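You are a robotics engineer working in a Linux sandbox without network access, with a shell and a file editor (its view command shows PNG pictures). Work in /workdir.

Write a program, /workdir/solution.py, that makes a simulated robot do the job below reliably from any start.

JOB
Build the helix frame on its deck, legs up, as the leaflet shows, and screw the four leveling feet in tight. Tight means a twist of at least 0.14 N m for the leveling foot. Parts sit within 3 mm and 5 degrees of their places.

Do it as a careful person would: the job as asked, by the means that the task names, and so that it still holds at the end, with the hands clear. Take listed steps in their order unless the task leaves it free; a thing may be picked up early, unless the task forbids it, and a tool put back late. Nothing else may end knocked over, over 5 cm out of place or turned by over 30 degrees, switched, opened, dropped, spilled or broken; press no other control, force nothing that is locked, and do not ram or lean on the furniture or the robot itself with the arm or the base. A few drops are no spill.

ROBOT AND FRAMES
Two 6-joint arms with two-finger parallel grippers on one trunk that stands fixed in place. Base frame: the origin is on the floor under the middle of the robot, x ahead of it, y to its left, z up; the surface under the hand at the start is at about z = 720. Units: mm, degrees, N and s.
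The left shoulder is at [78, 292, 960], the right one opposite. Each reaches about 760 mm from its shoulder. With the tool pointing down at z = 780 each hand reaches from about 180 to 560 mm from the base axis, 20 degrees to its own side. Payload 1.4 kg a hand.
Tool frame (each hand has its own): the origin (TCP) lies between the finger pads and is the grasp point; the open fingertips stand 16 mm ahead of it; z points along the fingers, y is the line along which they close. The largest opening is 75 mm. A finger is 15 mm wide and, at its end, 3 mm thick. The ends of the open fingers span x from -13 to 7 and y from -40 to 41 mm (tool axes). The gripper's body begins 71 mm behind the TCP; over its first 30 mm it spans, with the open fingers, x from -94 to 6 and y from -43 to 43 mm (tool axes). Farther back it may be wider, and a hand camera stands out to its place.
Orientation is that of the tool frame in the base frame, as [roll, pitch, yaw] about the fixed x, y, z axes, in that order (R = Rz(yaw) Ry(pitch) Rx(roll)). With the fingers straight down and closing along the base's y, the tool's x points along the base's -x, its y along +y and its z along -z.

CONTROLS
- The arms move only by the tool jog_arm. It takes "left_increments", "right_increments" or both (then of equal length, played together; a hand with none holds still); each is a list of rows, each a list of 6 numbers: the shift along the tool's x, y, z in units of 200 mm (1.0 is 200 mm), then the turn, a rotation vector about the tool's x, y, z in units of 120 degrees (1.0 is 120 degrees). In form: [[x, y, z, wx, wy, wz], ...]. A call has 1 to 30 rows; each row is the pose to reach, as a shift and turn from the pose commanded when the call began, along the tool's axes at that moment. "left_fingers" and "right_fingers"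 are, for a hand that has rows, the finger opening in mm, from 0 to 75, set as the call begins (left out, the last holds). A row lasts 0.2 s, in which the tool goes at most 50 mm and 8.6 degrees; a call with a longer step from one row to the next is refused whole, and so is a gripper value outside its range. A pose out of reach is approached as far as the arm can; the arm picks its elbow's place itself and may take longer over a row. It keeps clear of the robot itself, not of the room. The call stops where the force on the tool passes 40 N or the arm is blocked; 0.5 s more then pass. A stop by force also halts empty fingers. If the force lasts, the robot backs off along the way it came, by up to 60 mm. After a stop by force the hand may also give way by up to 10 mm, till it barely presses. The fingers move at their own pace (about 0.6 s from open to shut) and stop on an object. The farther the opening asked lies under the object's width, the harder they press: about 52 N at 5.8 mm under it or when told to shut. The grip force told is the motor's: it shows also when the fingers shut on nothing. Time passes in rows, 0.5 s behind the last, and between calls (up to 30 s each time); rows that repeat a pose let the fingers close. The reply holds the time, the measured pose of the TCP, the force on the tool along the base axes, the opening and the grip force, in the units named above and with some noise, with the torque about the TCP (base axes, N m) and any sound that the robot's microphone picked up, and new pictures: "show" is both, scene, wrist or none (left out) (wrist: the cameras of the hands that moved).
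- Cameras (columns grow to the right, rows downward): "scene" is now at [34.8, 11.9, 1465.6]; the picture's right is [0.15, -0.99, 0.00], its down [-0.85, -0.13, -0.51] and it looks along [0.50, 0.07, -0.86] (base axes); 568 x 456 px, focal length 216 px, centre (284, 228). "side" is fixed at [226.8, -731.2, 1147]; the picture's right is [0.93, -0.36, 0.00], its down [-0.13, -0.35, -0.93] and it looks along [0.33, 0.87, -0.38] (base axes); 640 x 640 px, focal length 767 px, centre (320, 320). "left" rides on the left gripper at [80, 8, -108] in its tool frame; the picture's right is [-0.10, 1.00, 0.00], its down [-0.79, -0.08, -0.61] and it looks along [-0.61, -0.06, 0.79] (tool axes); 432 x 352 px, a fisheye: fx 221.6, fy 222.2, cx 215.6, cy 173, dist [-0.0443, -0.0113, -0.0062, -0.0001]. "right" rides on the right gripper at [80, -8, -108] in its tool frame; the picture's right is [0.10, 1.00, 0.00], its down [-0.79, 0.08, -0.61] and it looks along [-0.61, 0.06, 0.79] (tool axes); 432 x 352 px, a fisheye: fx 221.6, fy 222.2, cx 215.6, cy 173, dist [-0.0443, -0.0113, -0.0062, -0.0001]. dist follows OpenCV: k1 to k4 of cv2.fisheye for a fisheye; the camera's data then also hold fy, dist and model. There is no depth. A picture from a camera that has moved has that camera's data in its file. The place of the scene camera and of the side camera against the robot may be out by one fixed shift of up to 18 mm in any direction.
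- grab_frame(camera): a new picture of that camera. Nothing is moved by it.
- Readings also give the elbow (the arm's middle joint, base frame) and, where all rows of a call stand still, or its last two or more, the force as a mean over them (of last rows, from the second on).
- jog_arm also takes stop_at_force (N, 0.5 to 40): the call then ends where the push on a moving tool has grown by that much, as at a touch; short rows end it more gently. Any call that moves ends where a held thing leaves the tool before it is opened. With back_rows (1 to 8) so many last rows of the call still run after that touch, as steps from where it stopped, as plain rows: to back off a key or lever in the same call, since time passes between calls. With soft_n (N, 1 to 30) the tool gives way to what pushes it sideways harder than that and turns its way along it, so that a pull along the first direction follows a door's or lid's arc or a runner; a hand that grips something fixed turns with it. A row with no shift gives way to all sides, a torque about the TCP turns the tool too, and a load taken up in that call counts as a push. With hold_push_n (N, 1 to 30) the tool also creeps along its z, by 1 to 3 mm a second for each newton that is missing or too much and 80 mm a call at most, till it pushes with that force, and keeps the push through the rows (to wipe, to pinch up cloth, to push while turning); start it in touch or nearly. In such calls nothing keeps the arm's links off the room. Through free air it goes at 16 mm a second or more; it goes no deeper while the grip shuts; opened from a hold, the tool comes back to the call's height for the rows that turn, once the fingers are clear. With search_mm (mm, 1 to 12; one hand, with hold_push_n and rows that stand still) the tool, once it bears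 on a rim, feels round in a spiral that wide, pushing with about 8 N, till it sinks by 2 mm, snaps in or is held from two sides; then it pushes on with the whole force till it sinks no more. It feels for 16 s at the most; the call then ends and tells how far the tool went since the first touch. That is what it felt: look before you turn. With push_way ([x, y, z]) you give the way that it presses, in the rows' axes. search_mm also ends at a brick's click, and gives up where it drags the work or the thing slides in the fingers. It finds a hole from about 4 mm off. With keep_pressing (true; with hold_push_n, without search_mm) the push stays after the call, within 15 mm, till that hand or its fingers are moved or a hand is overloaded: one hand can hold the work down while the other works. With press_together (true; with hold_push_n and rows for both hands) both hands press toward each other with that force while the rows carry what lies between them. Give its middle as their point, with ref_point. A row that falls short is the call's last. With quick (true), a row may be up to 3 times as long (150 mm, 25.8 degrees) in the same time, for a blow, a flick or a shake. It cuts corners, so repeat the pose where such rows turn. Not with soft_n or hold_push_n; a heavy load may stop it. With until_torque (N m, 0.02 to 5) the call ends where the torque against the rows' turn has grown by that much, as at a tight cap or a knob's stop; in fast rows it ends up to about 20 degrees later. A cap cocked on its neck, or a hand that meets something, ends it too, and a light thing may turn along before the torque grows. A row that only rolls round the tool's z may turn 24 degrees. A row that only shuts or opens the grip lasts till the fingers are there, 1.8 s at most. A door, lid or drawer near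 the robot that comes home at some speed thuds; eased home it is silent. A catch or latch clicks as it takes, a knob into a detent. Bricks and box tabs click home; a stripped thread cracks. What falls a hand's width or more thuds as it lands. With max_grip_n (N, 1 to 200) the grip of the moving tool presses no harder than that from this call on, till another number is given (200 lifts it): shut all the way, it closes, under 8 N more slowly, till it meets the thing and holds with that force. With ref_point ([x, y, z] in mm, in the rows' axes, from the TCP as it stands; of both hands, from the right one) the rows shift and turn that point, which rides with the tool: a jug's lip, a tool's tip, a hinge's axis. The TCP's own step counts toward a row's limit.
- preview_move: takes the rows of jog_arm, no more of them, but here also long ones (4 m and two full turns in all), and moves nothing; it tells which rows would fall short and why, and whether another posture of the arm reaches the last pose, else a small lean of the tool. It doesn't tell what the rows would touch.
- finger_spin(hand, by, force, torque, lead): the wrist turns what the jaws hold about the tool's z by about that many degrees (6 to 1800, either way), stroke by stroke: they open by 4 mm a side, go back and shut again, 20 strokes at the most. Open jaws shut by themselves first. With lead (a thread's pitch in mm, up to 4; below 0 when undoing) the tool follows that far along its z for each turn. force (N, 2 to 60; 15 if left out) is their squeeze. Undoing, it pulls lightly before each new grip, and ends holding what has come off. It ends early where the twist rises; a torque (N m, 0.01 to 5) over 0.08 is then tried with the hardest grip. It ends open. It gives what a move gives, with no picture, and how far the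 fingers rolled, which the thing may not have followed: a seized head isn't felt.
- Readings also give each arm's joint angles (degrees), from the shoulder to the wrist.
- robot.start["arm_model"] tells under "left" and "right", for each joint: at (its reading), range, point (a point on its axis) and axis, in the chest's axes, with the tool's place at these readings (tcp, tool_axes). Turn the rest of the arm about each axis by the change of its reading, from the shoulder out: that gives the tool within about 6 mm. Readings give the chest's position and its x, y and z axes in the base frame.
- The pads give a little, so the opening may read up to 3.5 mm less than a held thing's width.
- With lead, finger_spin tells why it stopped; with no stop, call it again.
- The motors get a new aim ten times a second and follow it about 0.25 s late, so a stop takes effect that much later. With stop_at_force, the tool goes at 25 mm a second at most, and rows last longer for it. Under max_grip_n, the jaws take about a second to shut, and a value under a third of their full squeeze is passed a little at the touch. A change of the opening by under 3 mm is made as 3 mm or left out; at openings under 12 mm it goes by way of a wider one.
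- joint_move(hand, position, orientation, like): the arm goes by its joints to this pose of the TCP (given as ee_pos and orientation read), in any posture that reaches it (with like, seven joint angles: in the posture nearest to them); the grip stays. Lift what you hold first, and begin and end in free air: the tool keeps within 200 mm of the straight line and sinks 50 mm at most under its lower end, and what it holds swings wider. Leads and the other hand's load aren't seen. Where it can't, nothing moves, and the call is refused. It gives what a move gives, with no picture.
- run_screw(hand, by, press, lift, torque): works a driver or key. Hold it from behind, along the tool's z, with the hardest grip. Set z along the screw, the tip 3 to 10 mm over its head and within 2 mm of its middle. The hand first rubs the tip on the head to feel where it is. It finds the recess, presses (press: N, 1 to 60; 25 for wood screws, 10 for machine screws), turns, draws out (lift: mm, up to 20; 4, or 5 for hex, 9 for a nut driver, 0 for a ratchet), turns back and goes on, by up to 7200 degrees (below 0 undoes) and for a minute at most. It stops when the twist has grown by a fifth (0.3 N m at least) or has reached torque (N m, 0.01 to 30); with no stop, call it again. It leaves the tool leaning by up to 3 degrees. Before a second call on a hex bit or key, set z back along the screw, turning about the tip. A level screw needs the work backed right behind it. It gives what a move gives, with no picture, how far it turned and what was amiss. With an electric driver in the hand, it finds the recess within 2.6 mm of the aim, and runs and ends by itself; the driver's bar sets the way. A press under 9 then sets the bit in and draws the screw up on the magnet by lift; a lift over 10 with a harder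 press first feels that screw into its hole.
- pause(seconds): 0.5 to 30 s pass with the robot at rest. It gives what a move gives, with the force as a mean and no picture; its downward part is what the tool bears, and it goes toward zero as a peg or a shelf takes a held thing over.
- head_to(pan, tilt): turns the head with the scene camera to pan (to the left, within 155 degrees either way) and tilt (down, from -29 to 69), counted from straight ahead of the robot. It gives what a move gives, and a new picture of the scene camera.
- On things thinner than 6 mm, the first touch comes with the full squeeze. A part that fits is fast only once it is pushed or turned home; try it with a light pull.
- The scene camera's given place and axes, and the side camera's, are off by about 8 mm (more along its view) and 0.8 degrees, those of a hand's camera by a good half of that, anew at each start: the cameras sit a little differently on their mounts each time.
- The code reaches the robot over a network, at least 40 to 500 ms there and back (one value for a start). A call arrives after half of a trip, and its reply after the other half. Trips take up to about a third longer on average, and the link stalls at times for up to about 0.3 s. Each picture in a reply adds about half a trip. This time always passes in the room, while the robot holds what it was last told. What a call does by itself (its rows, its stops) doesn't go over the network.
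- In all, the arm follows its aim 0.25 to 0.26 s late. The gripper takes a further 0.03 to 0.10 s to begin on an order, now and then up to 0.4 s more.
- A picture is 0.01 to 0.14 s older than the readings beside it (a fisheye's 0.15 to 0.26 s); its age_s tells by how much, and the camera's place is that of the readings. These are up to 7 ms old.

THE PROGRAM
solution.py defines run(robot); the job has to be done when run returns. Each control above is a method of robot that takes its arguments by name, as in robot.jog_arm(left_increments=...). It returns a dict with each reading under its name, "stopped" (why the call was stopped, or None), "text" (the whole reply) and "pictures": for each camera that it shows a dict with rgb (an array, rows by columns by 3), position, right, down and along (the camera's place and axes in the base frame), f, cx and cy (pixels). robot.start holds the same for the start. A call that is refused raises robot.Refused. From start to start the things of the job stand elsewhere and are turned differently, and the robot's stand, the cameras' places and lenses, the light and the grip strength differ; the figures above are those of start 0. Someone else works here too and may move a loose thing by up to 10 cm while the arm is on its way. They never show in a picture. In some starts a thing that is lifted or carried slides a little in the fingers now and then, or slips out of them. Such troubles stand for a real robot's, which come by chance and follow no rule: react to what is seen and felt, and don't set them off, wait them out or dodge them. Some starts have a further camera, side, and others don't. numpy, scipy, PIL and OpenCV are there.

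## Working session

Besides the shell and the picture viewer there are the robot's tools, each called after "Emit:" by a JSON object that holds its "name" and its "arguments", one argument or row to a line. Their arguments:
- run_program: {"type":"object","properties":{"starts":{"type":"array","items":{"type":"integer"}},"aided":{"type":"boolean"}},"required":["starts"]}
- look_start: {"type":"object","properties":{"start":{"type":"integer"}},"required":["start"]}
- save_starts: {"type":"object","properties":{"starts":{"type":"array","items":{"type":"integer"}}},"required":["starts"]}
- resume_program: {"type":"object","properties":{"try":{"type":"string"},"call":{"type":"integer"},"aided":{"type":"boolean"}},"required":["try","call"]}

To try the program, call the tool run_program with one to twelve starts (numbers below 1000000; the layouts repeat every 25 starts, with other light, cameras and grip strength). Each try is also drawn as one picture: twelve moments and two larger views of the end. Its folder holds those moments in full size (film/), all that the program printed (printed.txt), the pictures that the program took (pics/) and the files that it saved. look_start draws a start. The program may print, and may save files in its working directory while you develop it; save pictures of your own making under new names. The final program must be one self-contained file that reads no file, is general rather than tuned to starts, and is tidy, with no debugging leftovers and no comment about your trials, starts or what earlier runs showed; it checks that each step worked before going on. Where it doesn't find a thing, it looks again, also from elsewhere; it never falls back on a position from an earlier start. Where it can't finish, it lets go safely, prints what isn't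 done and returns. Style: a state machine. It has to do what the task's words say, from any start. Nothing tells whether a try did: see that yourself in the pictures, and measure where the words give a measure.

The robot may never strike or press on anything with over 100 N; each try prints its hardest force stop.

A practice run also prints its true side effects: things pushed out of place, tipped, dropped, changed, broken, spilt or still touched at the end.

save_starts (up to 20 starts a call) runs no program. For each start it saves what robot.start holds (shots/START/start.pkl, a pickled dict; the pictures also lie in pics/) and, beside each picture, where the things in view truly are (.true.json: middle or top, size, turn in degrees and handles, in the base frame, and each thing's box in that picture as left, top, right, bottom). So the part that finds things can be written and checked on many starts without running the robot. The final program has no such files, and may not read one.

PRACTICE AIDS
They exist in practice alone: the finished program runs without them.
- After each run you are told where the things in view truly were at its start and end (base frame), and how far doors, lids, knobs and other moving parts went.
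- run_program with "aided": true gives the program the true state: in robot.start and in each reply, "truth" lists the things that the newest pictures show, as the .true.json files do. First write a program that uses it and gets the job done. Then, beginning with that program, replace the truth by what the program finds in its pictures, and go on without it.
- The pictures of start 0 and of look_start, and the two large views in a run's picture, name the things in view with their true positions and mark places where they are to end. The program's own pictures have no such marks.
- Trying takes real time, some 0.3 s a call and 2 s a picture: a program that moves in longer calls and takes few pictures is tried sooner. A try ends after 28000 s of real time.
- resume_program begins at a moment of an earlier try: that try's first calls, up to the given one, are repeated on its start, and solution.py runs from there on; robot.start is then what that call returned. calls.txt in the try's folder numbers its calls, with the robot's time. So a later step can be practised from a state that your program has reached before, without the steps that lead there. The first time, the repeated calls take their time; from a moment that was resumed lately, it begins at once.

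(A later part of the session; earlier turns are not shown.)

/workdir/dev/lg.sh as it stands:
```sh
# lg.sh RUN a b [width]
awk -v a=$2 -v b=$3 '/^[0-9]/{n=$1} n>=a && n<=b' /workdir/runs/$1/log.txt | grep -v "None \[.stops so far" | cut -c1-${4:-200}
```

Emit:
{"name": "run_program", "arguments": {
  "starts": [154,163,164,166,167,169,170,171,172,174,176,179],
  "aided": true
}}

```text
start 154: the program ran to its end; ended at 1710 s after 612 calls; force stops 0; side effects: none; picture: runs/023_start154/film.png
truly, at the start (base frame, mm): frame deck middle [392.0, -58.0, 740.0], turned -100.0 degrees; long joist middle [405.0, 273.0, 751.0], turned 5.0 degrees; cross joist middle [394.0, 398.0, 755.0], turned 5.0 degrees; long joist middle [409.0, 231.0, 751.0], turned 5.0 degrees; cross joist middle [397.0, 357.0, 755.0], turned 5.0 degrees; long joist middle [413.0, 189.0, 751.0], turned 5.0 degrees; cross joist middle [401.0, 315.0, 755.0], turned 5.0 degrees; frame leg middle [269.0, -427.0, 776.0], turned -95.0 degrees; frame leg middle [339.0, -433.0, 776.0], turned -95.0 degrees; frame leg middle [409.0, -438.0, 776.0], turned -95.0 degrees; frame leg middle [479.0, -444.0, 776.0], turned -95.0 degrees; leveling foot middle [272.0, -363.0, 741.0], turned -37.0 degrees; leveling foot middle [353.0, -278.0, 733.0], turned -168.0 degrees; leveling foot middle [324.0, -391.0, 739.0], turned -123.0 degrees; leveling foot middle [462.0, -274.0, 733.0], turned 1.0 degrees; joist rack middle [403.0, 294.0, 734.0], turned -85.0 degrees
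truly, at the end (base frame, mm): frame deck middle [357.0, -56.0, 740.0], turned -101.0 degrees; long joist middle [253.0, -37.0, 745.0], turned -101.0 degrees; cross joist middle [382.0, 76.0, 749.0], turned -11.0 degrees; long joist middle [357.0, -56.0, 745.0], turned -101.0 degrees; cross joist middle [356.0, -56.0, 749.0], turned -11.0 degrees; long joist middle [460.0, -76.0, 745.0], turned -101.0 degrees; cross joist middle [331.0, -189.0, 749.0], turned -11.0 degrees; frame leg middle [421.0, -189.0, 779.0], turned -101.0 degrees; frame leg middle [248.0, -156.0, 779.0], turned -103.0 degrees; frame leg middle [465.0, 44.0, 779.0], turned -10.0 degrees; frame leg middle [292.0, 76.0, 779.0], turned 169.0 degrees; leveling foot middle [421.0, -189.0, 830.0], turned -149.0 degrees; leveling foot middle [248.0, -156.0, 830.0], turned -161.0 degrees; leveling foot middle [465.0, 44.0, 830.0], turned -120.0 degrees; leveling foot middle [292.0, 76.0, 830.0], turned 157.0 degrees; leg rack middle [378.0, -386.0, 731.0], turned -95.0 degrees
the frame is built and its feet are tight 1

start 163: the program ran to its end; ended at 1680 s after 634 calls; force stops 0; side effects: none; picture: runs/023_start163/film.png
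truly, at the start (base frame, mm): frame deck middle [461.0, -41.0, 740.0], turned 172.0 degrees; long joist middle [455.0, 268.0, 751.0], turned -1.0 degrees; cross joist middle [456.0, 394.0, 755.0], turned -1.0 degrees; long joist middle [454.0, 226.0, 751.0], turned -1.0 degrees; cross joist middle [456.0, 352.0, 755.0], turned -1.0 degrees; long joist middle [453.0, 184.0, 751.0], turned -1.0 degrees; cross joist middle [455.0, 310.0, 755.0], turned -1.0 degrees; frame leg middle [401.0, -420.0, 776.0], turned -86.0 degrees; frame leg middle [471.0, -415.0, 776.0], turned -86.0 degrees; frame leg middle [540.0, -410.0, 776.0], turned -86.0 degrees; frame leg middle [610.0, -405.0, 776.0], turned -86.0 degrees; leveling foot middle [403.0, -379.0, 739.0], turned 30.0 degrees; leveling foot middle [580.0, -357.0, 739.0], turned 65.0 degrees; leveling foot middle [519.0, -278.0, 739.0], turned 80.0 degrees; leveling foot middle [575.0, -259.0, 739.0], turned -35.0 degrees; joist rack middle [455.0, 289.0, 734.0], turned -91.0 degrees
truly, at the end (base frame, mm): frame deck middle [398.0, -37.0, 740.0], turned 172.0 degrees; long joist middle [412.0, 67.0, 745.0], turned -8.0 degrees; cross joist middle [398.0, -37.0, 749.0], turned -98.0 degrees; long joist middle [398.0, -37.0, 745.0], turned -8.0 degrees; cross joist middle [532.0, -56.0, 749.0], turned -98.0 degrees; long joist middle [383.0, -141.0, 745.0], turned -8.0 degrees; cross joist middle [264.0, -18.0, 749.0], turned -98.0 degrees; frame leg middle [269.0, -108.0, 779.0], turned -98.0 degrees; frame leg middle [293.0, 66.0, 779.0], turned -100.0 degrees; frame leg middle [527.0, 34.0, 779.0], turned 82.0 degrees; frame leg middle [503.0, -141.0, 779.0], turned -10.0 degrees; leveling foot middle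 [269.0, -108.0, 830.0], turned -24.0 degrees; leveling foot middle [527.0, 34.0, 830.0], turned -157.0 degrees; leveling foot middle [503.0, -141.0, 830.0], turned -99.0 degrees; leveling foot middle [293.0, 66.0, 830.0], turned 25.0 degrees; joist rack middle [455.0, 289.0, 734.0], turned -91.0 degrees
the frame is built and its feet are tight 3

start 164: the program ran to its end; ended at 1446 s after 546 calls; force stops 0; side effects: none; picture: runs/023_start164/film.png
truly, at the start (base frame, mm): frame deck middle [499.0, 12.0, 740.0], turned -92.0 degrees; long joist middle [468.0, 302.0, 751.0], turned 0.0 degrees; cross joist middle [467.0, 428.0, 755.0], turned 0.0 degrees; long joist middle [468.0, 260.0, 751.0], turned 0.0 degrees; cross joist middle [467.0, 386.0, 755.0], turned 0.0 degrees; long joist middle [468.0, 218.0, 751.0], turned 0.0 degrees; cross joist middle [467.0, 344.0, 755.0], turned 0.0 degrees; frame leg middle [341.0, -371.0, 776.0], turned -82.0 degrees; frame leg middle [411.0, -361.0, 776.0], turned -82.0 degrees; frame leg middle [480.0, -351.0, 776.0], turned -82.0 degrees; frame leg middle [549.0, -341.0, 776.0], turned -82.0 degrees; leveling foot middle [362.0, -313.0, 741.0], turned -170.0 degrees; leveling foot middle [449.0, -206.0, 739.0], turned 116.0 degrees; leveling foot middle [375.0, -223.0, 739.0], turned 36.0 degrees; leveling foot middle [498.0, -295.0, 739.0], turned 17.0 degrees; leg rack middle [438.0, -307.0, 731.0], turned -82.0 degrees
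truly, at the end (base frame, mm): frame deck middle [376.0, 15.0, 740.0], turned -91.0 degrees; long joist middle [271.0, 17.0, 745.0], turned -91.0 degrees; cross joist middle [379.0, 150.0, 749.0], turned -1.0 degrees; long joist middle [376.0, 15.0, 745.0], turned -91.0 degrees; cross joist middle [376.0, 15.0, 749.0], turned -1.0 degrees; long joist middle [481.0, 12.0, 745.0], turned -91.0 degrees; cross joist middle [372.0, -121.0, 749.0], turned -1.0 degrees; frame leg middle [461.0, -105.0, 779.0], turned -91.0 degrees; frame leg middle [285.0, -101.0, 779.0], turned -94.0 degrees; frame leg middle [466.0, 131.0, 779.0], turned 88.0 degrees; frame leg middle [291.0, 135.0, 779.0], turned -2.0 degrees; leveling foot middle [466.0, 131.0, 830.0], turned -13.0 degrees; leveling foot middle [291.0, 135.0, 830.0], turned 60.0 degrees; leveling foot middle [285.0, -101.0, 830.0], turned -20.0 degrees; leveling foot middle [461.0, -105.0, 830.0], turned -157.0 degrees; leg rack middle [438.0, -307.0, 731.0], turned -82.0 degrees
the frame is built and its feet are tight 1

start 166: the program ran to its end; ended at 1753 s after 649 calls; force stops 0; side effects: none; picture: runs/023_start166/film.png
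truly, at the start (base frame, mm): frame deck middle [480.0, -8.0, 740.0], turned -91.0 degrees; long joist middle [460.0, 299.0, 751.0], turned -5.0 degrees; cross joist middle [470.0, 424.0, 755.0], turned -5.0 degrees; long joist middle [456.0, 257.0, 751.0], turned -5.0 degrees; cross joist middle [467.0, 383.0, 755.0], turned -5.0 degrees; long joist middle [453.0, 215.0, 751.0], turned -5.0 degrees; cross joist middle [463.0, 341.0, 755.0], turned -5.0 degrees; frame leg middle [324.0, -348.0, 776.0], turned -95.0 degrees; frame leg middle [394.0, -354.0, 776.0], turned -95.0 degrees; frame leg middle [463.0, -360.0, 776.0], turned -95.0 degrees; frame leg middle [533.0, -366.0, 776.0], turned -95.0 degrees; leveling foot middle [471.0, -297.0, 741.0], turned -175.0 degrees; leveling foot middle [415.0, -227.0, 739.0], turned 83.0 degrees; leveling foot middle [491.0, -186.0, 735.0], turned -147.0 degrees; leveling foot middle [409.0, -300.0, 739.0], turned -40.0 degrees; leg rack middle [433.0, -307.0, 731.0], turned -95.0 degrees
truly, at the end (base frame, mm): frame deck middle [367.0, 13.0, 740.0], turned -94.0 degrees; long joist middle [262.0, 19.0, 745.0], turned -94.0 degrees; cross joist middle [375.0, 147.0, 749.0], turned -4.0 degrees; long joist middle [367.0, 12.0, 745.0], turned -94.0 degrees; cross joist middle [367.0, 13.0, 749.0], turned -4.0 degrees; long joist middle [471.0, 6.0, 745.0], turned -93.0 degrees; cross joist middle [359.0, -123.0, 749.0], turned -4.0 degrees; frame leg middle [447.0, -111.0, 779.0], turned -96.0 degrees; frame leg middle [462.0, 125.0, 779.0], turned -4.0 degrees; frame leg middle [272.0, -100.0, 779.0], turned -95.0 degrees; frame leg middle [286.0, 136.0, 779.0], turned -4.0 degrees; leveling foot middle [286.0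, 136.0, 830.0], turned -22.0 degrees; leveling foot middle [272.0, -100.0, 830.0], turned 8.0 degrees; leveling foot middle [462.0, 125.0, 830.0], turned 37.0 degrees; leveling foot middle [447.0, -111.0, 830.0], turned -86.0 degrees; leg rack middle [432.0, -307.0, 731.0], turned -95.0 degrees
the frame is built and its feet are tight 3

start 167: the program ran to its end; ended at 1813 s after 615 calls; force stops 0; side effects: none; picture: runs/023_start167/film.png
truly, at the start (base frame, mm): frame deck middle [510.0, -39.0, 740.0], turned -90.0 degrees; long joist middle [497.0, 255.0, 751.0], turned 2.0 degrees; cross joist middle [493.0, 381.0, 755.0], turned 2.0 degrees; long joist middle [498.0, 213.0, 751.0], turned 2.0 degrees; cross joist middle [494.0, 339.0, 755.0], turned 2.0 degrees; long joist middle [500.0, 172.0, 751.0], turned 2.0 degrees; cross joist middle [495.0, 297.0, 755.0], turned 2.0 degrees; frame leg middle [365.0, -405.0, 776.0], turned -90.0 degrees; frame leg middle [435.0, -405.0, 776.0], turned -90.0 degrees; frame leg middle [505.0, -405.0, 776.0], turned -90.0 degrees; frame leg middle [575.0, -405.0, 776.0], turned -90.0 degrees; leveling foot middle [439.0, -236.0, 733.0], turned 153.0 degrees; leveling foot middle [456.0, -363.0, 739.0], turned -77.0 degrees; leveling foot middle [352.0, -207.0, 733.0], turned 27.0 degrees; leveling foot middle [529.0, -273.0, 739.0], turned -114.0 degrees; joist rack middle [496.0, 276.0, 734.0], turned -88.0 degrees
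truly, at the end (base frame, mm): frame deck middle [371.0, -21.0, 740.0], turned -91.0 degrees; long joist middle [266.0, -19.0, 745.0], turned -91.0 degrees; cross joist middle [374.0, 114.0, 749.0], turned -1.0 degrees; long joist middle [371.0, -21.0, 745.0], turned -91.0 degrees; cross joist middle [371.0, -21.0, 749.0], turned -1.0 degrees; long joist middle [476.0, -24.0, 745.0], turned -91.0 degrees; cross joist middle [369.0, -157.0, 749.0], turned -1.0 degrees; frame leg middle [457.0, -142.0, 779.0], turned -93.0 degrees; frame leg middle [280.0, -137.0, 779.0], turned -91.0 degrees; frame leg middle [462.0, 95.0, 779.0], turned 88.0 degrees; frame leg middle [286.0, 99.0, 779.0], turned -1.0 degrees; leveling foot middle [462.0, 95.0, 830.0], turned -8.0 degrees; leveling foot middle [280.0, -137.0, 830.0], turned -139.0 degrees; leveling foot middle [286.0, 99.0, 830.0], turned 59.0 degrees; leveling foot middle [457.0, -142.0, 830.0], turned -176.0 degrees; leg rack middle [470.0, -355.0, 731.0], turned -90.0 degrees
the frame is built and its feet are tight 1

start 169: the program ran to its end; ended at 1644 s after 571 calls; force stops 0; side effects: none; picture: runs/023_start169/film.png
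truly, at the start (base frame, mm): frame deck middle [478.0, -45.0, 740.0], turned -92.0 degrees; long joist middle [463.0, 246.0, 751.0], turned 0.0 degrees; cross joist middle [464.0, 372.0, 755.0], turned 0.0 degrees; long joist middle [462.0, 204.0, 751.0], turned 0.0 degrees; cross joist middle [463.0, 330.0, 755.0], turned 0.0 degrees; long joist middle [462.0, 162.0, 751.0], turned 0.0 degrees; cross joist middle [463.0, 288.0, 755.0], turned 0.0 degrees; frame leg middle [406.0, -416.0, 776.0], turned -91.0 degrees; frame leg middle [476.0, -418.0, 776.0], turned -91.0 degrees; frame leg middle [546.0, -420.0, 776.0], turned -91.0 degrees; frame leg middle [616.0, -422.0, 776.0], turned -91.0 degrees; leveling foot middle [409.0, -316.0, 743.0], turned -91.0 degrees; leveling foot middle [563.0, -344.0, 737.0], turned 148.0 degrees; leveling foot middle [400.0, -260.0, 733.0], turned 44.0 degrees; leveling foot middle [470.0, -341.0, 737.0], turned 160.0 degrees; leg rack middle [513.0, -369.0, 731.0], turned -91.0 degrees
truly, at the end (base frame, mm): frame deck middle [386.0, -54.0, 740.0], turned -95.0 degrees; long joist middle [490.0, -63.0, 745.0], turned -95.0 degrees; cross joist middle [396.0, 81.0, 749.0], turned -5.0 degrees; long joist middle [281.0, -45.0, 745.0], turned -95.0 degrees; cross joist middle [385.0, -54.0, 749.0], turned -5.0 degrees; long joist middle [386.0, -54.0, 745.0], turned -95.0 degrees; cross joist middle [375.0, -189.0, 749.0], turned -5.0 degrees; frame leg middle [464.0, -179.0, 779.0], turned -98.0 degrees; frame leg middle [288.0, -165.0, 779.0], turned -96.0 degrees; frame leg middle [307.0, 71.0, 779.0], turned 172.0 degrees; frame leg middle [483.0, 56.0, 779.0], turned -5.0 degrees; leveling foot middle [464.0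, -179.0, 830.0], turned -67.0 degrees; leveling foot middle [483.0, 56.0, 830.0], turned -147.0 degrees; leveling foot middle [307.0, 71.0, 830.0], turned 53.0 degrees; leveling foot middle [288.0, -165.0, 830.0], turned 77.0 degrees; joist rack middle [463.0, 267.0, 734.0], turned -90.0 degrees
the frame is built and its feet are tight 3

start 170: the program ran to its end; ended at 307 s after 110 calls; force stops 0; side effects: frame long2 is still touched; picture: runs/023_start170/film.png
truly, at the start (base frame, mm): frame deck middle [576.0, -106.0, 740.0], turned -89.0 degrees; long joist middle [566.0, 210.0, 751.0], turned -6.0 degrees; cross joist middle [580.0, 335.0, 755.0], turned -6.0 degrees; long joist middle [561.0, 168.0, 751.0], turned -6.0 degrees; cross joist middle [575.0, 294.0, 755.0], turned -6.0 degrees; long joist middle [557.0, 127.0, 751.0], turned -6.0 degrees; cross joist middle [571.0, 252.0, 755.0], turned -6.0 degrees; frame leg middle [451.0, -485.0, 776.0], turned -82.0 degrees; frame leg middle [521.0, -475.0, 776.0], turned -82.0 degrees; frame leg middle [590.0, -465.0, 776.0], turned -82.0 degrees; frame leg middle [659.0, -456.0, 776.0], turned -82.0 degrees; leveling foot middle [515.0, -319.0, 733.0], turned -15.0 degrees; leveling foot middle [544.0, -423.0, 739.0], turned -159.0 degrees; leveling foot middle [576.0, -366.0, 743.0], turned -82.0 degrees; leveling foot middle [634.0, -402.0, 739.0], turned -67.0 degrees; joist rack middle [568.0, 231.0, 734.0], turned -96.0 degrees
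truly, at the end (base frame, mm): frame deck middle [469.0, -111.0, 740.0], turned -91.0 degrees; long joist middle [566.0, 210.0, 751.0], turned -6.0 degrees; cross joist middle [580.0, 335.0, 755.0], turned -6.0 degrees; long joist middle [561.0, 168.0, 751.0], turned -6.0 degrees; cross joist middle [575.0, 294.0, 755.0], turned -6.0 degrees; long joist middle [421.0, -117.0, 800.0], turned -91.0 degrees; cross joist middle [571.0, 252.0, 755.0], turned -6.0 degrees; frame leg middle [451.0, -485.0, 776.0], turned -82.0 degrees; frame leg middle [521.0, -475.0, 776.0], turned -82.0 degrees; frame leg middle [590.0, -465.0, 776.0], turned -82.0 degrees; frame leg middle [659.0, -456.0, 776.0], turned -82.0 degrees; leveling foot middle [515.0, -319.0, 733.0], turned -15.0 degrees; leveling foot middle [544.0, -423.0, 739.0], turned -159.0 degrees; leveling foot middle [576.0, -366.0, 743.0], turned -82.0 degrees; leveling foot middle [634.0, -402.0, 739.0], turned -67.0 degrees; leg rack middle [549.0, -421.0, 731.0], turned -82.0 degrees
not done: 3 x long joist, 3 x cross joist, 4 x leg, 4 x foot 18

start 171: the program ran to its end; ended at 1774 s after 589 calls; force stops 0; side effects: none; picture: runs/023_start171/film.png
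truly, at the start (base frame, mm): frame deck middle [387.0, -85.0, 740.0], turned 171.0 degrees; long joist middle [366.0, 198.0, 751.0], turned 0.0 degrees; cross joist middle [366.0, 324.0, 755.0], turned 0.0 degrees; long joist middle [365.0, 156.0, 751.0], turned 0.0 degrees; cross joist middle [366.0, 282.0, 755.0], turned 0.0 degrees; long joist middle [365.0, 114.0, 751.0], turned 0.0 degrees; cross joist middle [366.0, 240.0, 755.0], turned 0.0 degrees; frame leg middle [259.0, -474.0, 776.0], turned -89.0 degrees; frame leg middle [329.0, -473.0, 776.0], turned -89.0 degrees; frame leg middle [399.0, -472.0, 776.0], turned -89.0 degrees; frame leg middle [469.0, -471.0, 776.0], turned -89.0 degrees; leveling foot middle [304.0, -326.0, 739.0], turned -114.0 degrees; leveling foot middle [393.0, -282.0, 733.0], turned -6.0 degrees; leveling foot middle [404.0, -427.0, 739.0], turned -13.0 degrees; leveling foot middle [492.0, -415.0, 739.0], turned -165.0 degrees; joist rack middle [366.0, 219.0, 734.0], turned -90.0 degrees
truly, at the end (base frame, mm): frame deck middle [387.0, -85.0, 740.0], turned 170.0 degrees; long joist middle [406.0, 19.0, 745.0], turned -11.0 degrees; cross joist middle [520.0, -110.0, 749.0], turned -100.0 degrees; long joist middle [387.0, -85.0, 745.0], turned -11.0 degrees; cross joist middle [387.0, -85.0, 749.0], turned -100.0 degrees; long joist middle [368.0, -188.0, 745.0], turned -11.0 degrees; cross joist middle [254.0, -60.0, 749.0], turned -100.0 degrees; frame leg middle [255.0, -150.0, 779.0], turned -100.0 degrees; frame leg middle [287.0, 23.0, 779.0], turned -103.0 degrees; frame leg middle [487.0, -193.0, 779.0], turned -104.0 degrees; frame leg middle [519.0, -19.0, 779.0], turned -11.0 degrees; leveling foot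 middle [255.0, -150.0, 830.0], turned 175.0 degrees; leveling foot middle [287.0, 23.0, 830.0], turned 11.0 degrees; leveling foot middle [519.0, -19.0, 830.0], turned 61.0 degrees; leveling foot middle [487.0, -193.0, 830.0], turned 150.0 degrees; leg rack middle [363.0, -422.0, 731.0], turned -89.0 degrees
the frame is built and its feet are tight 1

start 172: the program ran to its end; ended at 1803 s after 629 calls; force stops 0; side effects: none; picture: runs/023_start172/film.png
truly, at the start (base frame, mm): frame deck middle [523.0, -149.0, 740.0], turned -87.0 degrees; long joist middle [487.0, 165.0, 751.0], turned -2.0 degrees; cross joist middle [491.0, 291.0, 755.0], turned -2.0 degrees; long joist middle [486.0, 123.0, 751.0], turned -2.0 degrees; cross joist middle [490.0, 249.0, 755.0], turned -2.0 degrees; long joist middle [485.0, 81.0, 751.0], turned -2.0 degrees; cross joist middle [489.0, 207.0, 755.0], turned -2.0 degrees; frame leg middle [363.0, -525.0, 776.0], turned -91.0 degrees; frame leg middle [433.0, -526.0, 776.0], turned -91.0 degrees; frame leg middle [503.0, -527.0, 776.0], turned -91.0 degrees; frame leg middle [573.0, -527.0, 776.0], turned -91.0 degrees; leveling foot middle [377.0, -355.0, 733.0], turned 24.0 degrees; leveling foot middle [367.0, -466.0, 739.0], turned -94.0 degrees; leveling foot middle [454.0, -351.0, 733.0], turned -4.0 degrees; leveling foot middle [580.0, -463.0, 739.0], turned 70.0 degrees; joist rack middle [488.0, 186.0, 734.0], turned -92.0 degrees
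truly, at the end (base frame, mm): frame deck middle [372.0, -133.0, 740.0], turned -89.0 degrees; long joist middle [372.0, -133.0, 745.0], turned -89.0 degrees; cross joist middle [374.0, -268.0, 749.0], turned 1.0 degrees; long joist middle [267.0, -135.0, 745.0], turned -89.0 degrees; cross joist middle [372.0, -133.0, 749.0], turned 1.0 degrees; long joist middle [477.0, -131.0, 745.0], turned 91.0 degrees; cross joist middle [369.0, 2.0, 749.0], turned 1.0 degrees; frame leg middle [282.0, -16.0, 779.0], turned -90.0 degrees; frame leg middle [286.0, -253.0, 779.0], turned -91.0 degrees; frame leg middle [457.0, -13.0, 779.0], turned -90.0 degrees; frame leg middle [463.0, -249.0, 779.0], turned -89.0 degrees; leveling foot middle [457.0, -13.0, 830.0], turned 105.0 degrees; leveling foot middle [286.0, -253.0, 830.0], turned 25.0 degrees; leveling foot middle [282.0, -16.0, 830.0], turned 79.0 degrees; leveling foot middle [463.0, -249.0, 830.0], turned -167.0 degrees; leg rack middle [469.0, -476.0, 731.0], turned -91.0 degrees
the frame is built and its feet are tight 2

start 174: the program ran to its end; ended at 1889 s after 610 calls; force stops 0; side effects: none; picture: runs/023_start174/film.png
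truly, at the start (base frame, mm): frame deck middle [492.0, -150.0, 740.0], turned -90.0 degrees; long joist middle [498.0, 173.0, 751.0], turned 11.0 degrees; cross joist middle [473.0, 297.0, 755.0], turned 11.0 degrees; long joist middle [506.0, 132.0, 751.0], turned 11.0 degrees; cross joist middle [481.0, 256.0, 755.0], turned 11.0 degrees; long joist middle [514.0, 91.0, 751.0], turned 11.0 degrees; cross joist middle [489.0, 214.0, 755.0], turned 11.0 degrees; frame leg middle [372.0, -529.0, 776.0], turned -83.0 degrees; frame leg middle [442.0, -520.0, 776.0], turned -83.0 degrees; frame leg middle [511.0, -512.0, 776.0], turned -83.0 degrees; frame leg middle [581.0, -503.0, 776.0], turned -83.0 degrees; leveling foot middle [375.0, -481.0, 739.0], turned -90.0 degrees; leveling foot middle [361.0, -429.0, 743.0], turned -103.0 degrees; leveling foot middle [498.0, -467.0, 739.0], turned -100.0 degrees; leveling foot middle [557.0, -349.0, 733.0], turned -96.0 degrees; joist rack middle [493.0, 194.0, 734.0], turned -79.0 degrees
truly, at the end (base frame, mm): frame deck middle [362.0, -149.0, 740.0], turned -89.0 degrees; long joist middle [362.0, -150.0, 745.0], turned -89.0 degrees; cross joist middle [364.0, -285.0, 749.0], turned 1.0 degrees; long joist middle [257.0, -151.0, 745.0], turned -89.0 degrees; cross joist middle [360.0, -14.0, 749.0], turned 1.0 degrees; long joist middle [467.0, -148.0, 745.0], turned 91.0 degrees; cross joist middle [362.0, -149.0, 749.0], turned 1.0 degrees; frame leg middle [272.0, -33.0, 779.0], turned -90.0 degrees; frame leg middle [276.0, -269.0, 779.0], turned -91.0 degrees; frame leg middle [448.0, -29.0, 779.0], turned -89.0 degrees; frame leg middle [452.0, -266.0, 779.0], turned -90.0 degrees; leveling foot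 middle [452.0, -266.0, 830.0], turned -111.0 degrees; leveling foot middle [448.0, -29.0, 830.0], turned 176.0 degrees; leveling foot middle [272.0, -33.0, 830.0], turned 12.0 degrees; leveling foot middle [276.0, -269.0, 830.0], turned -149.0 degrees; leg rack middle [470.0, -466.0, 731.0], turned -83.0 degrees
the frame is built and its feet are tight 3

start 176: the program ran to its end; ended at 1922 s after 643 calls; force stops 0; side effects: none; picture: runs/023_start176/film.png
truly, at the start (base frame, mm): frame deck middle [538.0, -117.0, 740.0], turned -5.0 degrees; long joist middle [553.0, 219.0, 751.0], turned -7.0 degrees; cross joist middle [569.0, 344.0, 755.0], turned -7.0 degrees; long joist middle [547.0, 177.0, 751.0], turned -7.0 degrees; cross joist middle [563.0, 302.0, 755.0], turned -7.0 degrees; long joist middle [542.0, 136.0, 751.0], turned -7.0 degrees; cross joist middle [558.0, 261.0, 755.0], turned -7.0 degrees; frame leg middle [456.0, -454.0, 776.0], turned -89.0 degrees; frame leg middle [526.0, -453.0, 776.0], turned -89.0 degrees; frame leg middle [596.0, -451.0, 776.0], turned -89.0 degrees; frame leg middle [666.0, -450.0, 776.0], turned -89.0 degrees; leveling foot middle [565.0, -387.0, 739.0], turned 64.0 degrees; leveling foot middle [512.0, -272.0, 733.0], turned 136.0 degrees; leveling foot middle [585.0, -306.0, 739.0], turned -176.0 degrees; leveling foot middle [657.0, -409.0, 739.0], turned 84.0 degrees; joist rack middle [555.0, 240.0, 734.0], turned -97.0 degrees
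truly, at the end (base frame, mm): frame deck middle [409.0, -96.0, 740.0], turned -6.0 degrees; long joist middle [421.0, 8.0, 745.0], turned -7.0 degrees; cross joist middle [543.0, -112.0, 749.0], turned -96.0 degrees; long joist middle [409.0, -96.0, 745.0], turned -7.0 degrees; cross joist middle [409.0, -96.0, 749.0], turned -96.0 degrees; long joist middle [397.0, -200.0, 745.0], turned -7.0 degrees; cross joist middle [275.0, -81.0, 749.0], turned -97.0 degrees; frame leg middle [281.0, -170.0, 779.0], turned -97.0 degrees; frame leg middle [301.0, 5.0, 779.0], turned -97.0 degrees; frame leg middle [516.0, -197.0, 779.0], turned -8.0 degrees; frame leg middle [537.0, -22.0, 779.0], turned -97.0 degrees; leveling foot middle [537.0, -22.0, 830.0], turned 175.0 degrees; leveling foot middle [301.0, 5.0, 830.0], turned -30.0 degrees; leveling foot middle [516.0, -197.0, 830.0], turned -170.0 degrees; leveling foot middle [281.0, -170.0, 830.0], turned 104.0 degrees; leg rack middle [560.0, -402.0, 731.0], turned -89.0 degrees
the frame is built and its feet are tight 2

start 179: the program ran to its end; ended at 1590 s after 598 calls; force stops 0; side effects: none; picture: runs/023_start179/film.png
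truly, at the start (base frame, mm): frame deck middle [392.0, -58.0, 740.0], turned -100.0 degrees; long joist middle [405.0, 273.0, 751.0], turned 5.0 degrees; cross joist middle [394.0, 398.0, 755.0], turned 5.0 degrees; long joist middle [409.0, 231.0, 751.0], turned 5.0 degrees; cross joist middle [397.0, 357.0, 755.0], turned 5.0 degrees; long joist middle [413.0, 189.0, 751.0], turned 5.0 degrees; cross joist middle [401.0, 315.0, 755.0], turned 5.0 degrees; frame leg middle [269.0, -427.0, 776.0], turned -95.0 degrees; frame leg middle [339.0, -433.0, 776.0], turned -95.0 degrees; frame leg middle [409.0, -438.0, 776.0], turned -95.0 degrees; frame leg middle [479.0, -444.0, 776.0], turned -95.0 degrees; leveling foot middle [272.0, -363.0, 741.0], turned -37.0 degrees; leveling foot middle [353.0, -278.0, 733.0], turned -168.0 degrees; leveling foot middle [324.0, -391.0, 739.0], turned -123.0 degrees; leveling foot middle [462.0, -274.0, 733.0], turned 1.0 degrees; joist rack middle [403.0, 294.0, 734.0], turned -85.0 degrees
truly, at the end (base frame, mm): frame deck middle [357.0, -55.0, 740.0], turned -100.0 degrees; long joist middle [253.0, -37.0, 745.0], turned -100.0 degrees; cross joist middle [380.0, 78.0, 749.0], turned -10.0 degrees; long joist middle [357.0, -55.0, 745.0], turned -100.0 degrees; cross joist middle [357.0, -55.0, 749.0], turned -10.0 degrees; long joist middle [460.0, -74.0, 745.0], turned -100.0 degrees; cross joist middle [334.0, -189.0, 749.0], turned -10.0 degrees; frame leg middle [423.0, -188.0, 779.0], turned -101.0 degrees; frame leg middle [249.0, -156.0, 779.0], turned -99.0 degrees; frame leg middle [464.0, 45.0, 779.0], turned -10.0 degrees; frame leg middle [291.0, 77.0, 779.0], turned 167.0 degrees; leveling foot middle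 [249.0, -156.0, 830.0], turned -84.0 degrees; leveling foot middle [423.0, -188.0, 830.0], turned -145.0 degrees; leveling foot middle [291.0, 77.0, 830.0], turned -120.0 degrees; leveling foot middle [464.0, 45.0, 830.0], turned -165.0 degrees; leg rack middle [378.0, -386.0, 731.0], turned -95.0 degrees
the frame is built and its feet are tight 3
```

```bash
cd /workdir/dev; sh lg.sh 023_start170 0 112 220 | head -400
```

```text
  mount left True [-5.1 -2.3 1.8 0.0 0.0 0.0]
  mount right True [0.7 0.5 -1.9 0.0 0.0 0.0]
4 == survey t=5 cpu=1 tries=0 
  locate deck 1.00
  locate joist rack 0.99
  locate leg rack 0.75
5 look s   ok 0.93/975 inn [-4.4 8.9 0.1 -0.8 -0.3 -0.1]
6 look l  W ok 0.99/1054 inn [-11.7 -12.2 4.7 2.1 -1.9 3.1]
7 look l  W ok 0.99/1266 inn [0.6 1.8 -0.2 0.1 -0.3 0.1]
9 look r  W ok 0.91/952 inn [-13.2 -2.0 4.6 2.6 0.4 -1.2]
9 == take_stock t=21 cpu=8 tries=0 
10 look r  W ok 0.88/983 inn [-0.4 -0.6 -0.1 0.2 0.2 -0.1]
11 look r  W ok 0.89/722 inn [-0.7 -0.5 -0.0 0.2 0.2 0.1]
12 look r  W ok 0.69/575 inn [1.5 0.7 -0.3 0.2 -0.1 -0.2]
13 look r  W ok 0.85/629 inn [2.6 -1.9 -0.6 0.1 -0.1 0.1]
14 look r  W ok 0.90/800 inn [-0.1 1.0 -1.0 0.2 0.1 0.1]
    find_feet 5 [542.7 -352.2 732.9] 190 1.12[546.7 -414.0 744.8] 1.09[578.4 -356.7 748.5] 1.08[636.3 -391.7 744.8] 1.04[516.6 -310.2 738.9] 0.37[493.8 -213.5 769.8] 0.37[609.1 -296.0 736.6] 0.35[570.9 -164.3 744.2]
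14   moved foot [4.4 -62.3 9.8 0.5 -0.4 0.0] T est-true [3.9 -0.4 -0.2] z739 tilt 0/1
14   moved foot [36.1 -4.9 13.5 -0.3 -0.6 0.0] T est-true [3.6 -0.1 -0.5] z743 tilt 0/1
14   moved foot [94.0 -39.9 9.8 0.9 -0.9 -0.0] T est-true [3.6 0.9 -0.2] z739 tilt 0/1
14   moved foot [-25.8 41.6 3.9 1.3 -0.9 0.0] T est-true [2.9 -0.4 -0.1] z733 tilt 0/2
14 == draw_deck t=37 cpu=12 tries=0 
  pull 362.0 [574.5 -96.6] -88.9 [-107.5 0.0 0.0]
15 look r  W ok 0.99/498 inn [1.6 -1.2 -0.4 0.2 0.1 -0.0]
21 look r  W ok 0.97/563 inn [-0.2 -0.8 -0.7 0.1 0.0 0.5]
21 == draw_deck t=64 cpu=13 tries=0 
  pull 362.0 [468.0 -101.2] -90.0 [0.0 0.0 0.0]
21 == choose t=64 cpu=13 tries=0 
21 == take t=64 cpu=13 tries=0.25 long joist left seat 2 stop 3 passed False score -7.5 grasp 141 w9.0 [0.5 0.0 -0.9 -20.0 0.0 -10.0] axis [0.0 0.0 1.0]
23 look l   ok 0.97/976 inn [-2.0 1.2 0.3 0.1 -0.2 -0.1] | long joist 0.99/82 d[-0.3 -0.0 -0.0 0.0 0.0 -0.1] T est-true [1.3 -0.8 0.5] z751 tilt 0/0
24 look l   ok 0.93/764 inn [0.1 -0.3 -0.1 -0.0 0.0 -0.1] | long joist 0.66/48 d[0.0 -0.0 -0.0 0.0 -0.0 0.0] T est-true [1.4 -0.8 0.5] z751 tilt 0/0
26   clasp True 8.5 err [-0.3 0.6 -0.6 0.0 0.2 -0.1]
27 == choose t=85 cpu=14 tries=0.25 
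27 == carry_on t=85 cpu=14 tries=0.5 long joist left seat 2 stop 3 passed False score -7.0
27 == bring t=85 cpu=14 tries=0.5 
29 look r  W ok 0.89/459 inn [-0.1 0.6 0.7 0.1 -0.6 -0.0]
30 look l +  ok 0.92/368 inn [-1.1 0.1 -0.6 0.1 0.4 0.3] | long joist 0.82/209 d[0.5 0.1 0.2 0.1 0.1 -0.2] T est-true [1.0 0.8 0.3] z821 tilt 1/1 vs [207]
34 == choose t=104 cpu=15 tries=0.5 
34 == take t=104 cpu=15 tries=0.75 long joist right seat 2 stop 2 passed False score 3.1 grasp 160 w9.0 [-0.3 0.0 -0.9 30.0 0.0 -10.0] axis [-0.0 0.0 1.0]
36 look r   ok 0.96/594 inn [-0.2 -1.5 -0.7 0.2 -0.0 0.2] | long joist 0.98/96 d[0.0 0.4 0.0 0.0 0.0 -0.1] T est-true [0.2 -0.8 2.3] z752 tilt 0/0
37 look r   ok 0.89/457 inn [2.1 0.2 -0.6 0.1 0.0 -0.2] | long joist 0.76/46 d[-0.0 0.0 0.0 0.0 -0.0 0.0] T est-true [0.3 -0.8 2.3] z752 tilt 0/0
39   clasp True 8.5 err [-0.9 -0.5 -2.2 -0.1 0.1 -0.1]
40 == choose t=127 cpu=15 tries=0.75 
40 == carry_on t=127 cpu=15 tries=1.0 long joist right seat 2 stop 3 passed False score -7.2
40 == bring t=127 cpu=15 tries=1.0 
42 look l  W ok 0.79/331 inn [-0.2 0.5 -1.8 -0.0 0.4 -0.0]
43 look r +  ok 0.95/465 inn [0.2 -0.5 -0.6 0.1 -0.0 -0.1] | long joist 0.90/218 d[0.2 0.1 -1.1 0.0 -0.1 -0.1] T est-true [-0.2 0.2 0.7] z818 tilt 1/1 vs [219]
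47 == choose t=146 cpu=16 tries=1.0 
47 == take t=146 cpu=17 tries=1.25 long joist right seat 2 stop 2 passed False score 2.6 grasp 160 w9.0 [-0.3 0.0 -0.9 30.0 0.0 -10.0] axis [-0.0 0.0 1.0]
49 look r   ok 0.95/579 inn [0.7 -0.3 -0.8 0.1 -0.0 -0.1] | long joist 1.00/95 d[0.0 0.8 0.0 0.0 0.0 -0.1] T est-true [-0.2 1.9 1.6] z752 tilt 0/0
50 look r   ok 0.87/436 inn [0.2 -0.3 -0.3 0.1 0.1 0.0] | long joist 0.78/48 d[0.0 0.1 0.0 -0.0 0.0 -0.0] T est-true [-0.1 1.9 1.6] z752 tilt 0/0
51   clasp True 8.5 err [-1.2 -0.3 -0.9 0.2 0.2 0.0]
52 == choose t=163 cpu=17 tries=1.25 
52 == carry_on t=163 cpu=17 tries=1.5 long joist right seat 2 stop 3 passed False score -7.4
52 == bring t=163 cpu=17 tries=1.5 
54 look l  W ok 0.80/344 inn [0.3 -0.8 -0.6 -0.0 0.2 -0.2]
55 look r +  ok 0.96/479 inn [-0.9 -0.7 -0.7 -0.1 0.0 0.1] | long joist 0.90/216 d[0.6 0.0 -0.7 0.1 -0.2 -0.1] T est-true [-0.2 1.3 0.2] z815 tilt 1/1
59 == choose t=182 cpu=18 tries=1.5 
59 == take t=182 cpu=18 tries=1.75 long joist right seat 2 stop 2 passed False score 2.3 grasp 160 w9.0 [-0.3 0.0 -0.9 30.0 0.0 -10.0] axis [-0.0 -0.0 1.0]
61 look r   ok 0.94/575 inn [-0.7 -0.9 -0.3 0.1 0.0 0.1] | long joist 0.99/94 d[0.2 1.4 0.0 0.0 0.0 -0.2] T est-true [0.2 1.7 1.5] z752 tilt 0/1
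62 look r   ok 0.88/447 inn [1.0 0.1 -0.4 0.0 0.1 -0.1] | long joist 0.77/46 d[-0.0 0.1 0.0 0.0 0.0 -0.0] T est-true [0.3 1.7 1.5] z752 tilt 0/1
64   clasp True 8.5 err [0.3 -0.0 -1.1 0.1 0.0 0.2]
65 == choose t=203 cpu=18 tries=1.75 
65 == carry_on t=203 cpu=18 tries=2.0 long joist right seat 2 stop 3 passed False score -7.7
65 == bring t=203 cpu=18 tries=2.0 
67 look l  W ok 0.80/340 inn [0.2 -0.4 -0.6 0.0 0.1 -0.3]
68 look r +  ok 0.93/464 inn [0.7 0.8 -0.5 0.1 -0.0 -0.1] | long joist 0.89/214 d[0.7 0.1 -0.9 -0.0 -0.3 -0.1] T est-true [0.9 0.3 0.8] z812 tilt 1/1 vs [215]
71 == choose t=221 cpu=19 tries=2.0 
71 == take t=221 cpu=19 tries=2.25 long joist right seat 2 stop 2 passed False score 2.1 grasp 160 w9.0 [-0.3 0.0 -0.9 30.0 0.0 -10.0] axis [-0.0 -0.0 1.0]
73 look r   ok 0.95/583 inn [-0.7 -0.5 -0.5 -0.0 0.0 0.1] | long joist 1.00/96 d[0.0 0.5 0.0 0.0 0.0 -0.1] T est-true [0.3 0.6 1.3] z752 tilt 0/0
74 look r   ok 0.87/435 inn [0.5 0.2 -0.1 0.1 0.1 -0.0] | long joist 0.77/47 d[-0.0 0.1 0.0 0.0 -0.0 0.0] T est-true [0.3 0.6 1.3] z752 tilt 0/0
75   clasp True 8.5 err [-0.3 -0.7 -1.1 -0.1 0.1 0.0]
76 == choose t=238 cpu=20 tries=2.25 
76 == carry_on t=238 cpu=20 tries=2.5 long joist right seat 2 stop 3 passed False score -7.7
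76 == bring t=238 cpu=20 tries=2.5 
78 PRINT the left arm was held up on its way
78 == recover t=243 cpu=20 tries=3.5 
79 == survey t=244 cpu=20 tries=3.5 
80 PRINT the left arm was held up on its way
80 == recover t=247 cpu=20 tries=4.5 
81 == survey t=250 cpu=20 tries=4.5 
82 PRINT the left arm was held up on its way
82 == recover t=251 cpu=20 tries=5.5 
83 == survey t=254 cpu=20 tries=5.5 
84 PRINT the left arm was held up on its way
84 == recover t=255 cpu=20 tries=6.5 
85 == survey t=258 cpu=20 tries=6.5 
86 PRINT the left arm was held up on its way
86 == recover t=259 cpu=20 tries=7.5 
87 == survey t=262 cpu=20 tries=7.5 
88 PRINT the left arm was held up on its way
88 == recover t=263 cpu=20 tries=8.5 
89 == survey t=266 cpu=20 tries=8.5 
90 PRINT the left arm was held up on its way
90 == recover t=268 cpu=20 tries=9.5 
91 == survey t=270 cpu=20 tries=9.5 
92 PRINT the left arm was held up on its way
92 == recover t=272 cpu=20 tries=10.5 
93 == survey t=274 cpu=20 tries=10.5 
94 PRINT the left arm was held up on its way
94 == recover t=276 cpu=20 tries=11.5 
95 == survey t=279 cpu=20 tries=11.5 
96 PRINT the left arm was held up on its way
96 == recover t=280 cpu=20 tries=12.5 
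97 == survey t=283 cpu=20 tries=12.5 
98 PRINT the left arm was held up on its way
98 == recover t=284 cpu=21 tries=13.5 
99 == survey t=287 cpu=21 tries=13.5 
100 PRINT the left arm was held up on its way
100 == recover t=288 cpu=21 tries=14.5 
101 == survey t=291 cpu=21 tries=14.5 
102 PRINT the left arm was held up on its way
102 == recover t=292 cpu=21 tries=15.5 
103 == survey t=295 cpu=21 tries=15.5 
104 PRINT the left arm was held up on its way
104 == recover t=296 cpu=21 tries=16.5 
105 == survey t=299 cpu=21 tries=16.5 
106 PRINT the left arm was held up on its way
106 == recover t=300 cpu=21 tries=17.5 
107 == survey t=303 cpu=21 tries=17.5 
108 PRINT the left arm was held up on its way
108 == give_up t=304 cpu=21 tries=18.5 
108 == lay_down t=304 cpu=21 tries=18.5 
109 PRINT the left arm was held up on its way
109 == finish t=306 cpu=21 tries=19.5 
110 PRINT the left arm was held up on its way
110 PRINT not done: 3 x long joist, 3 x cross joist, 4 x leg, 4 x foot
```

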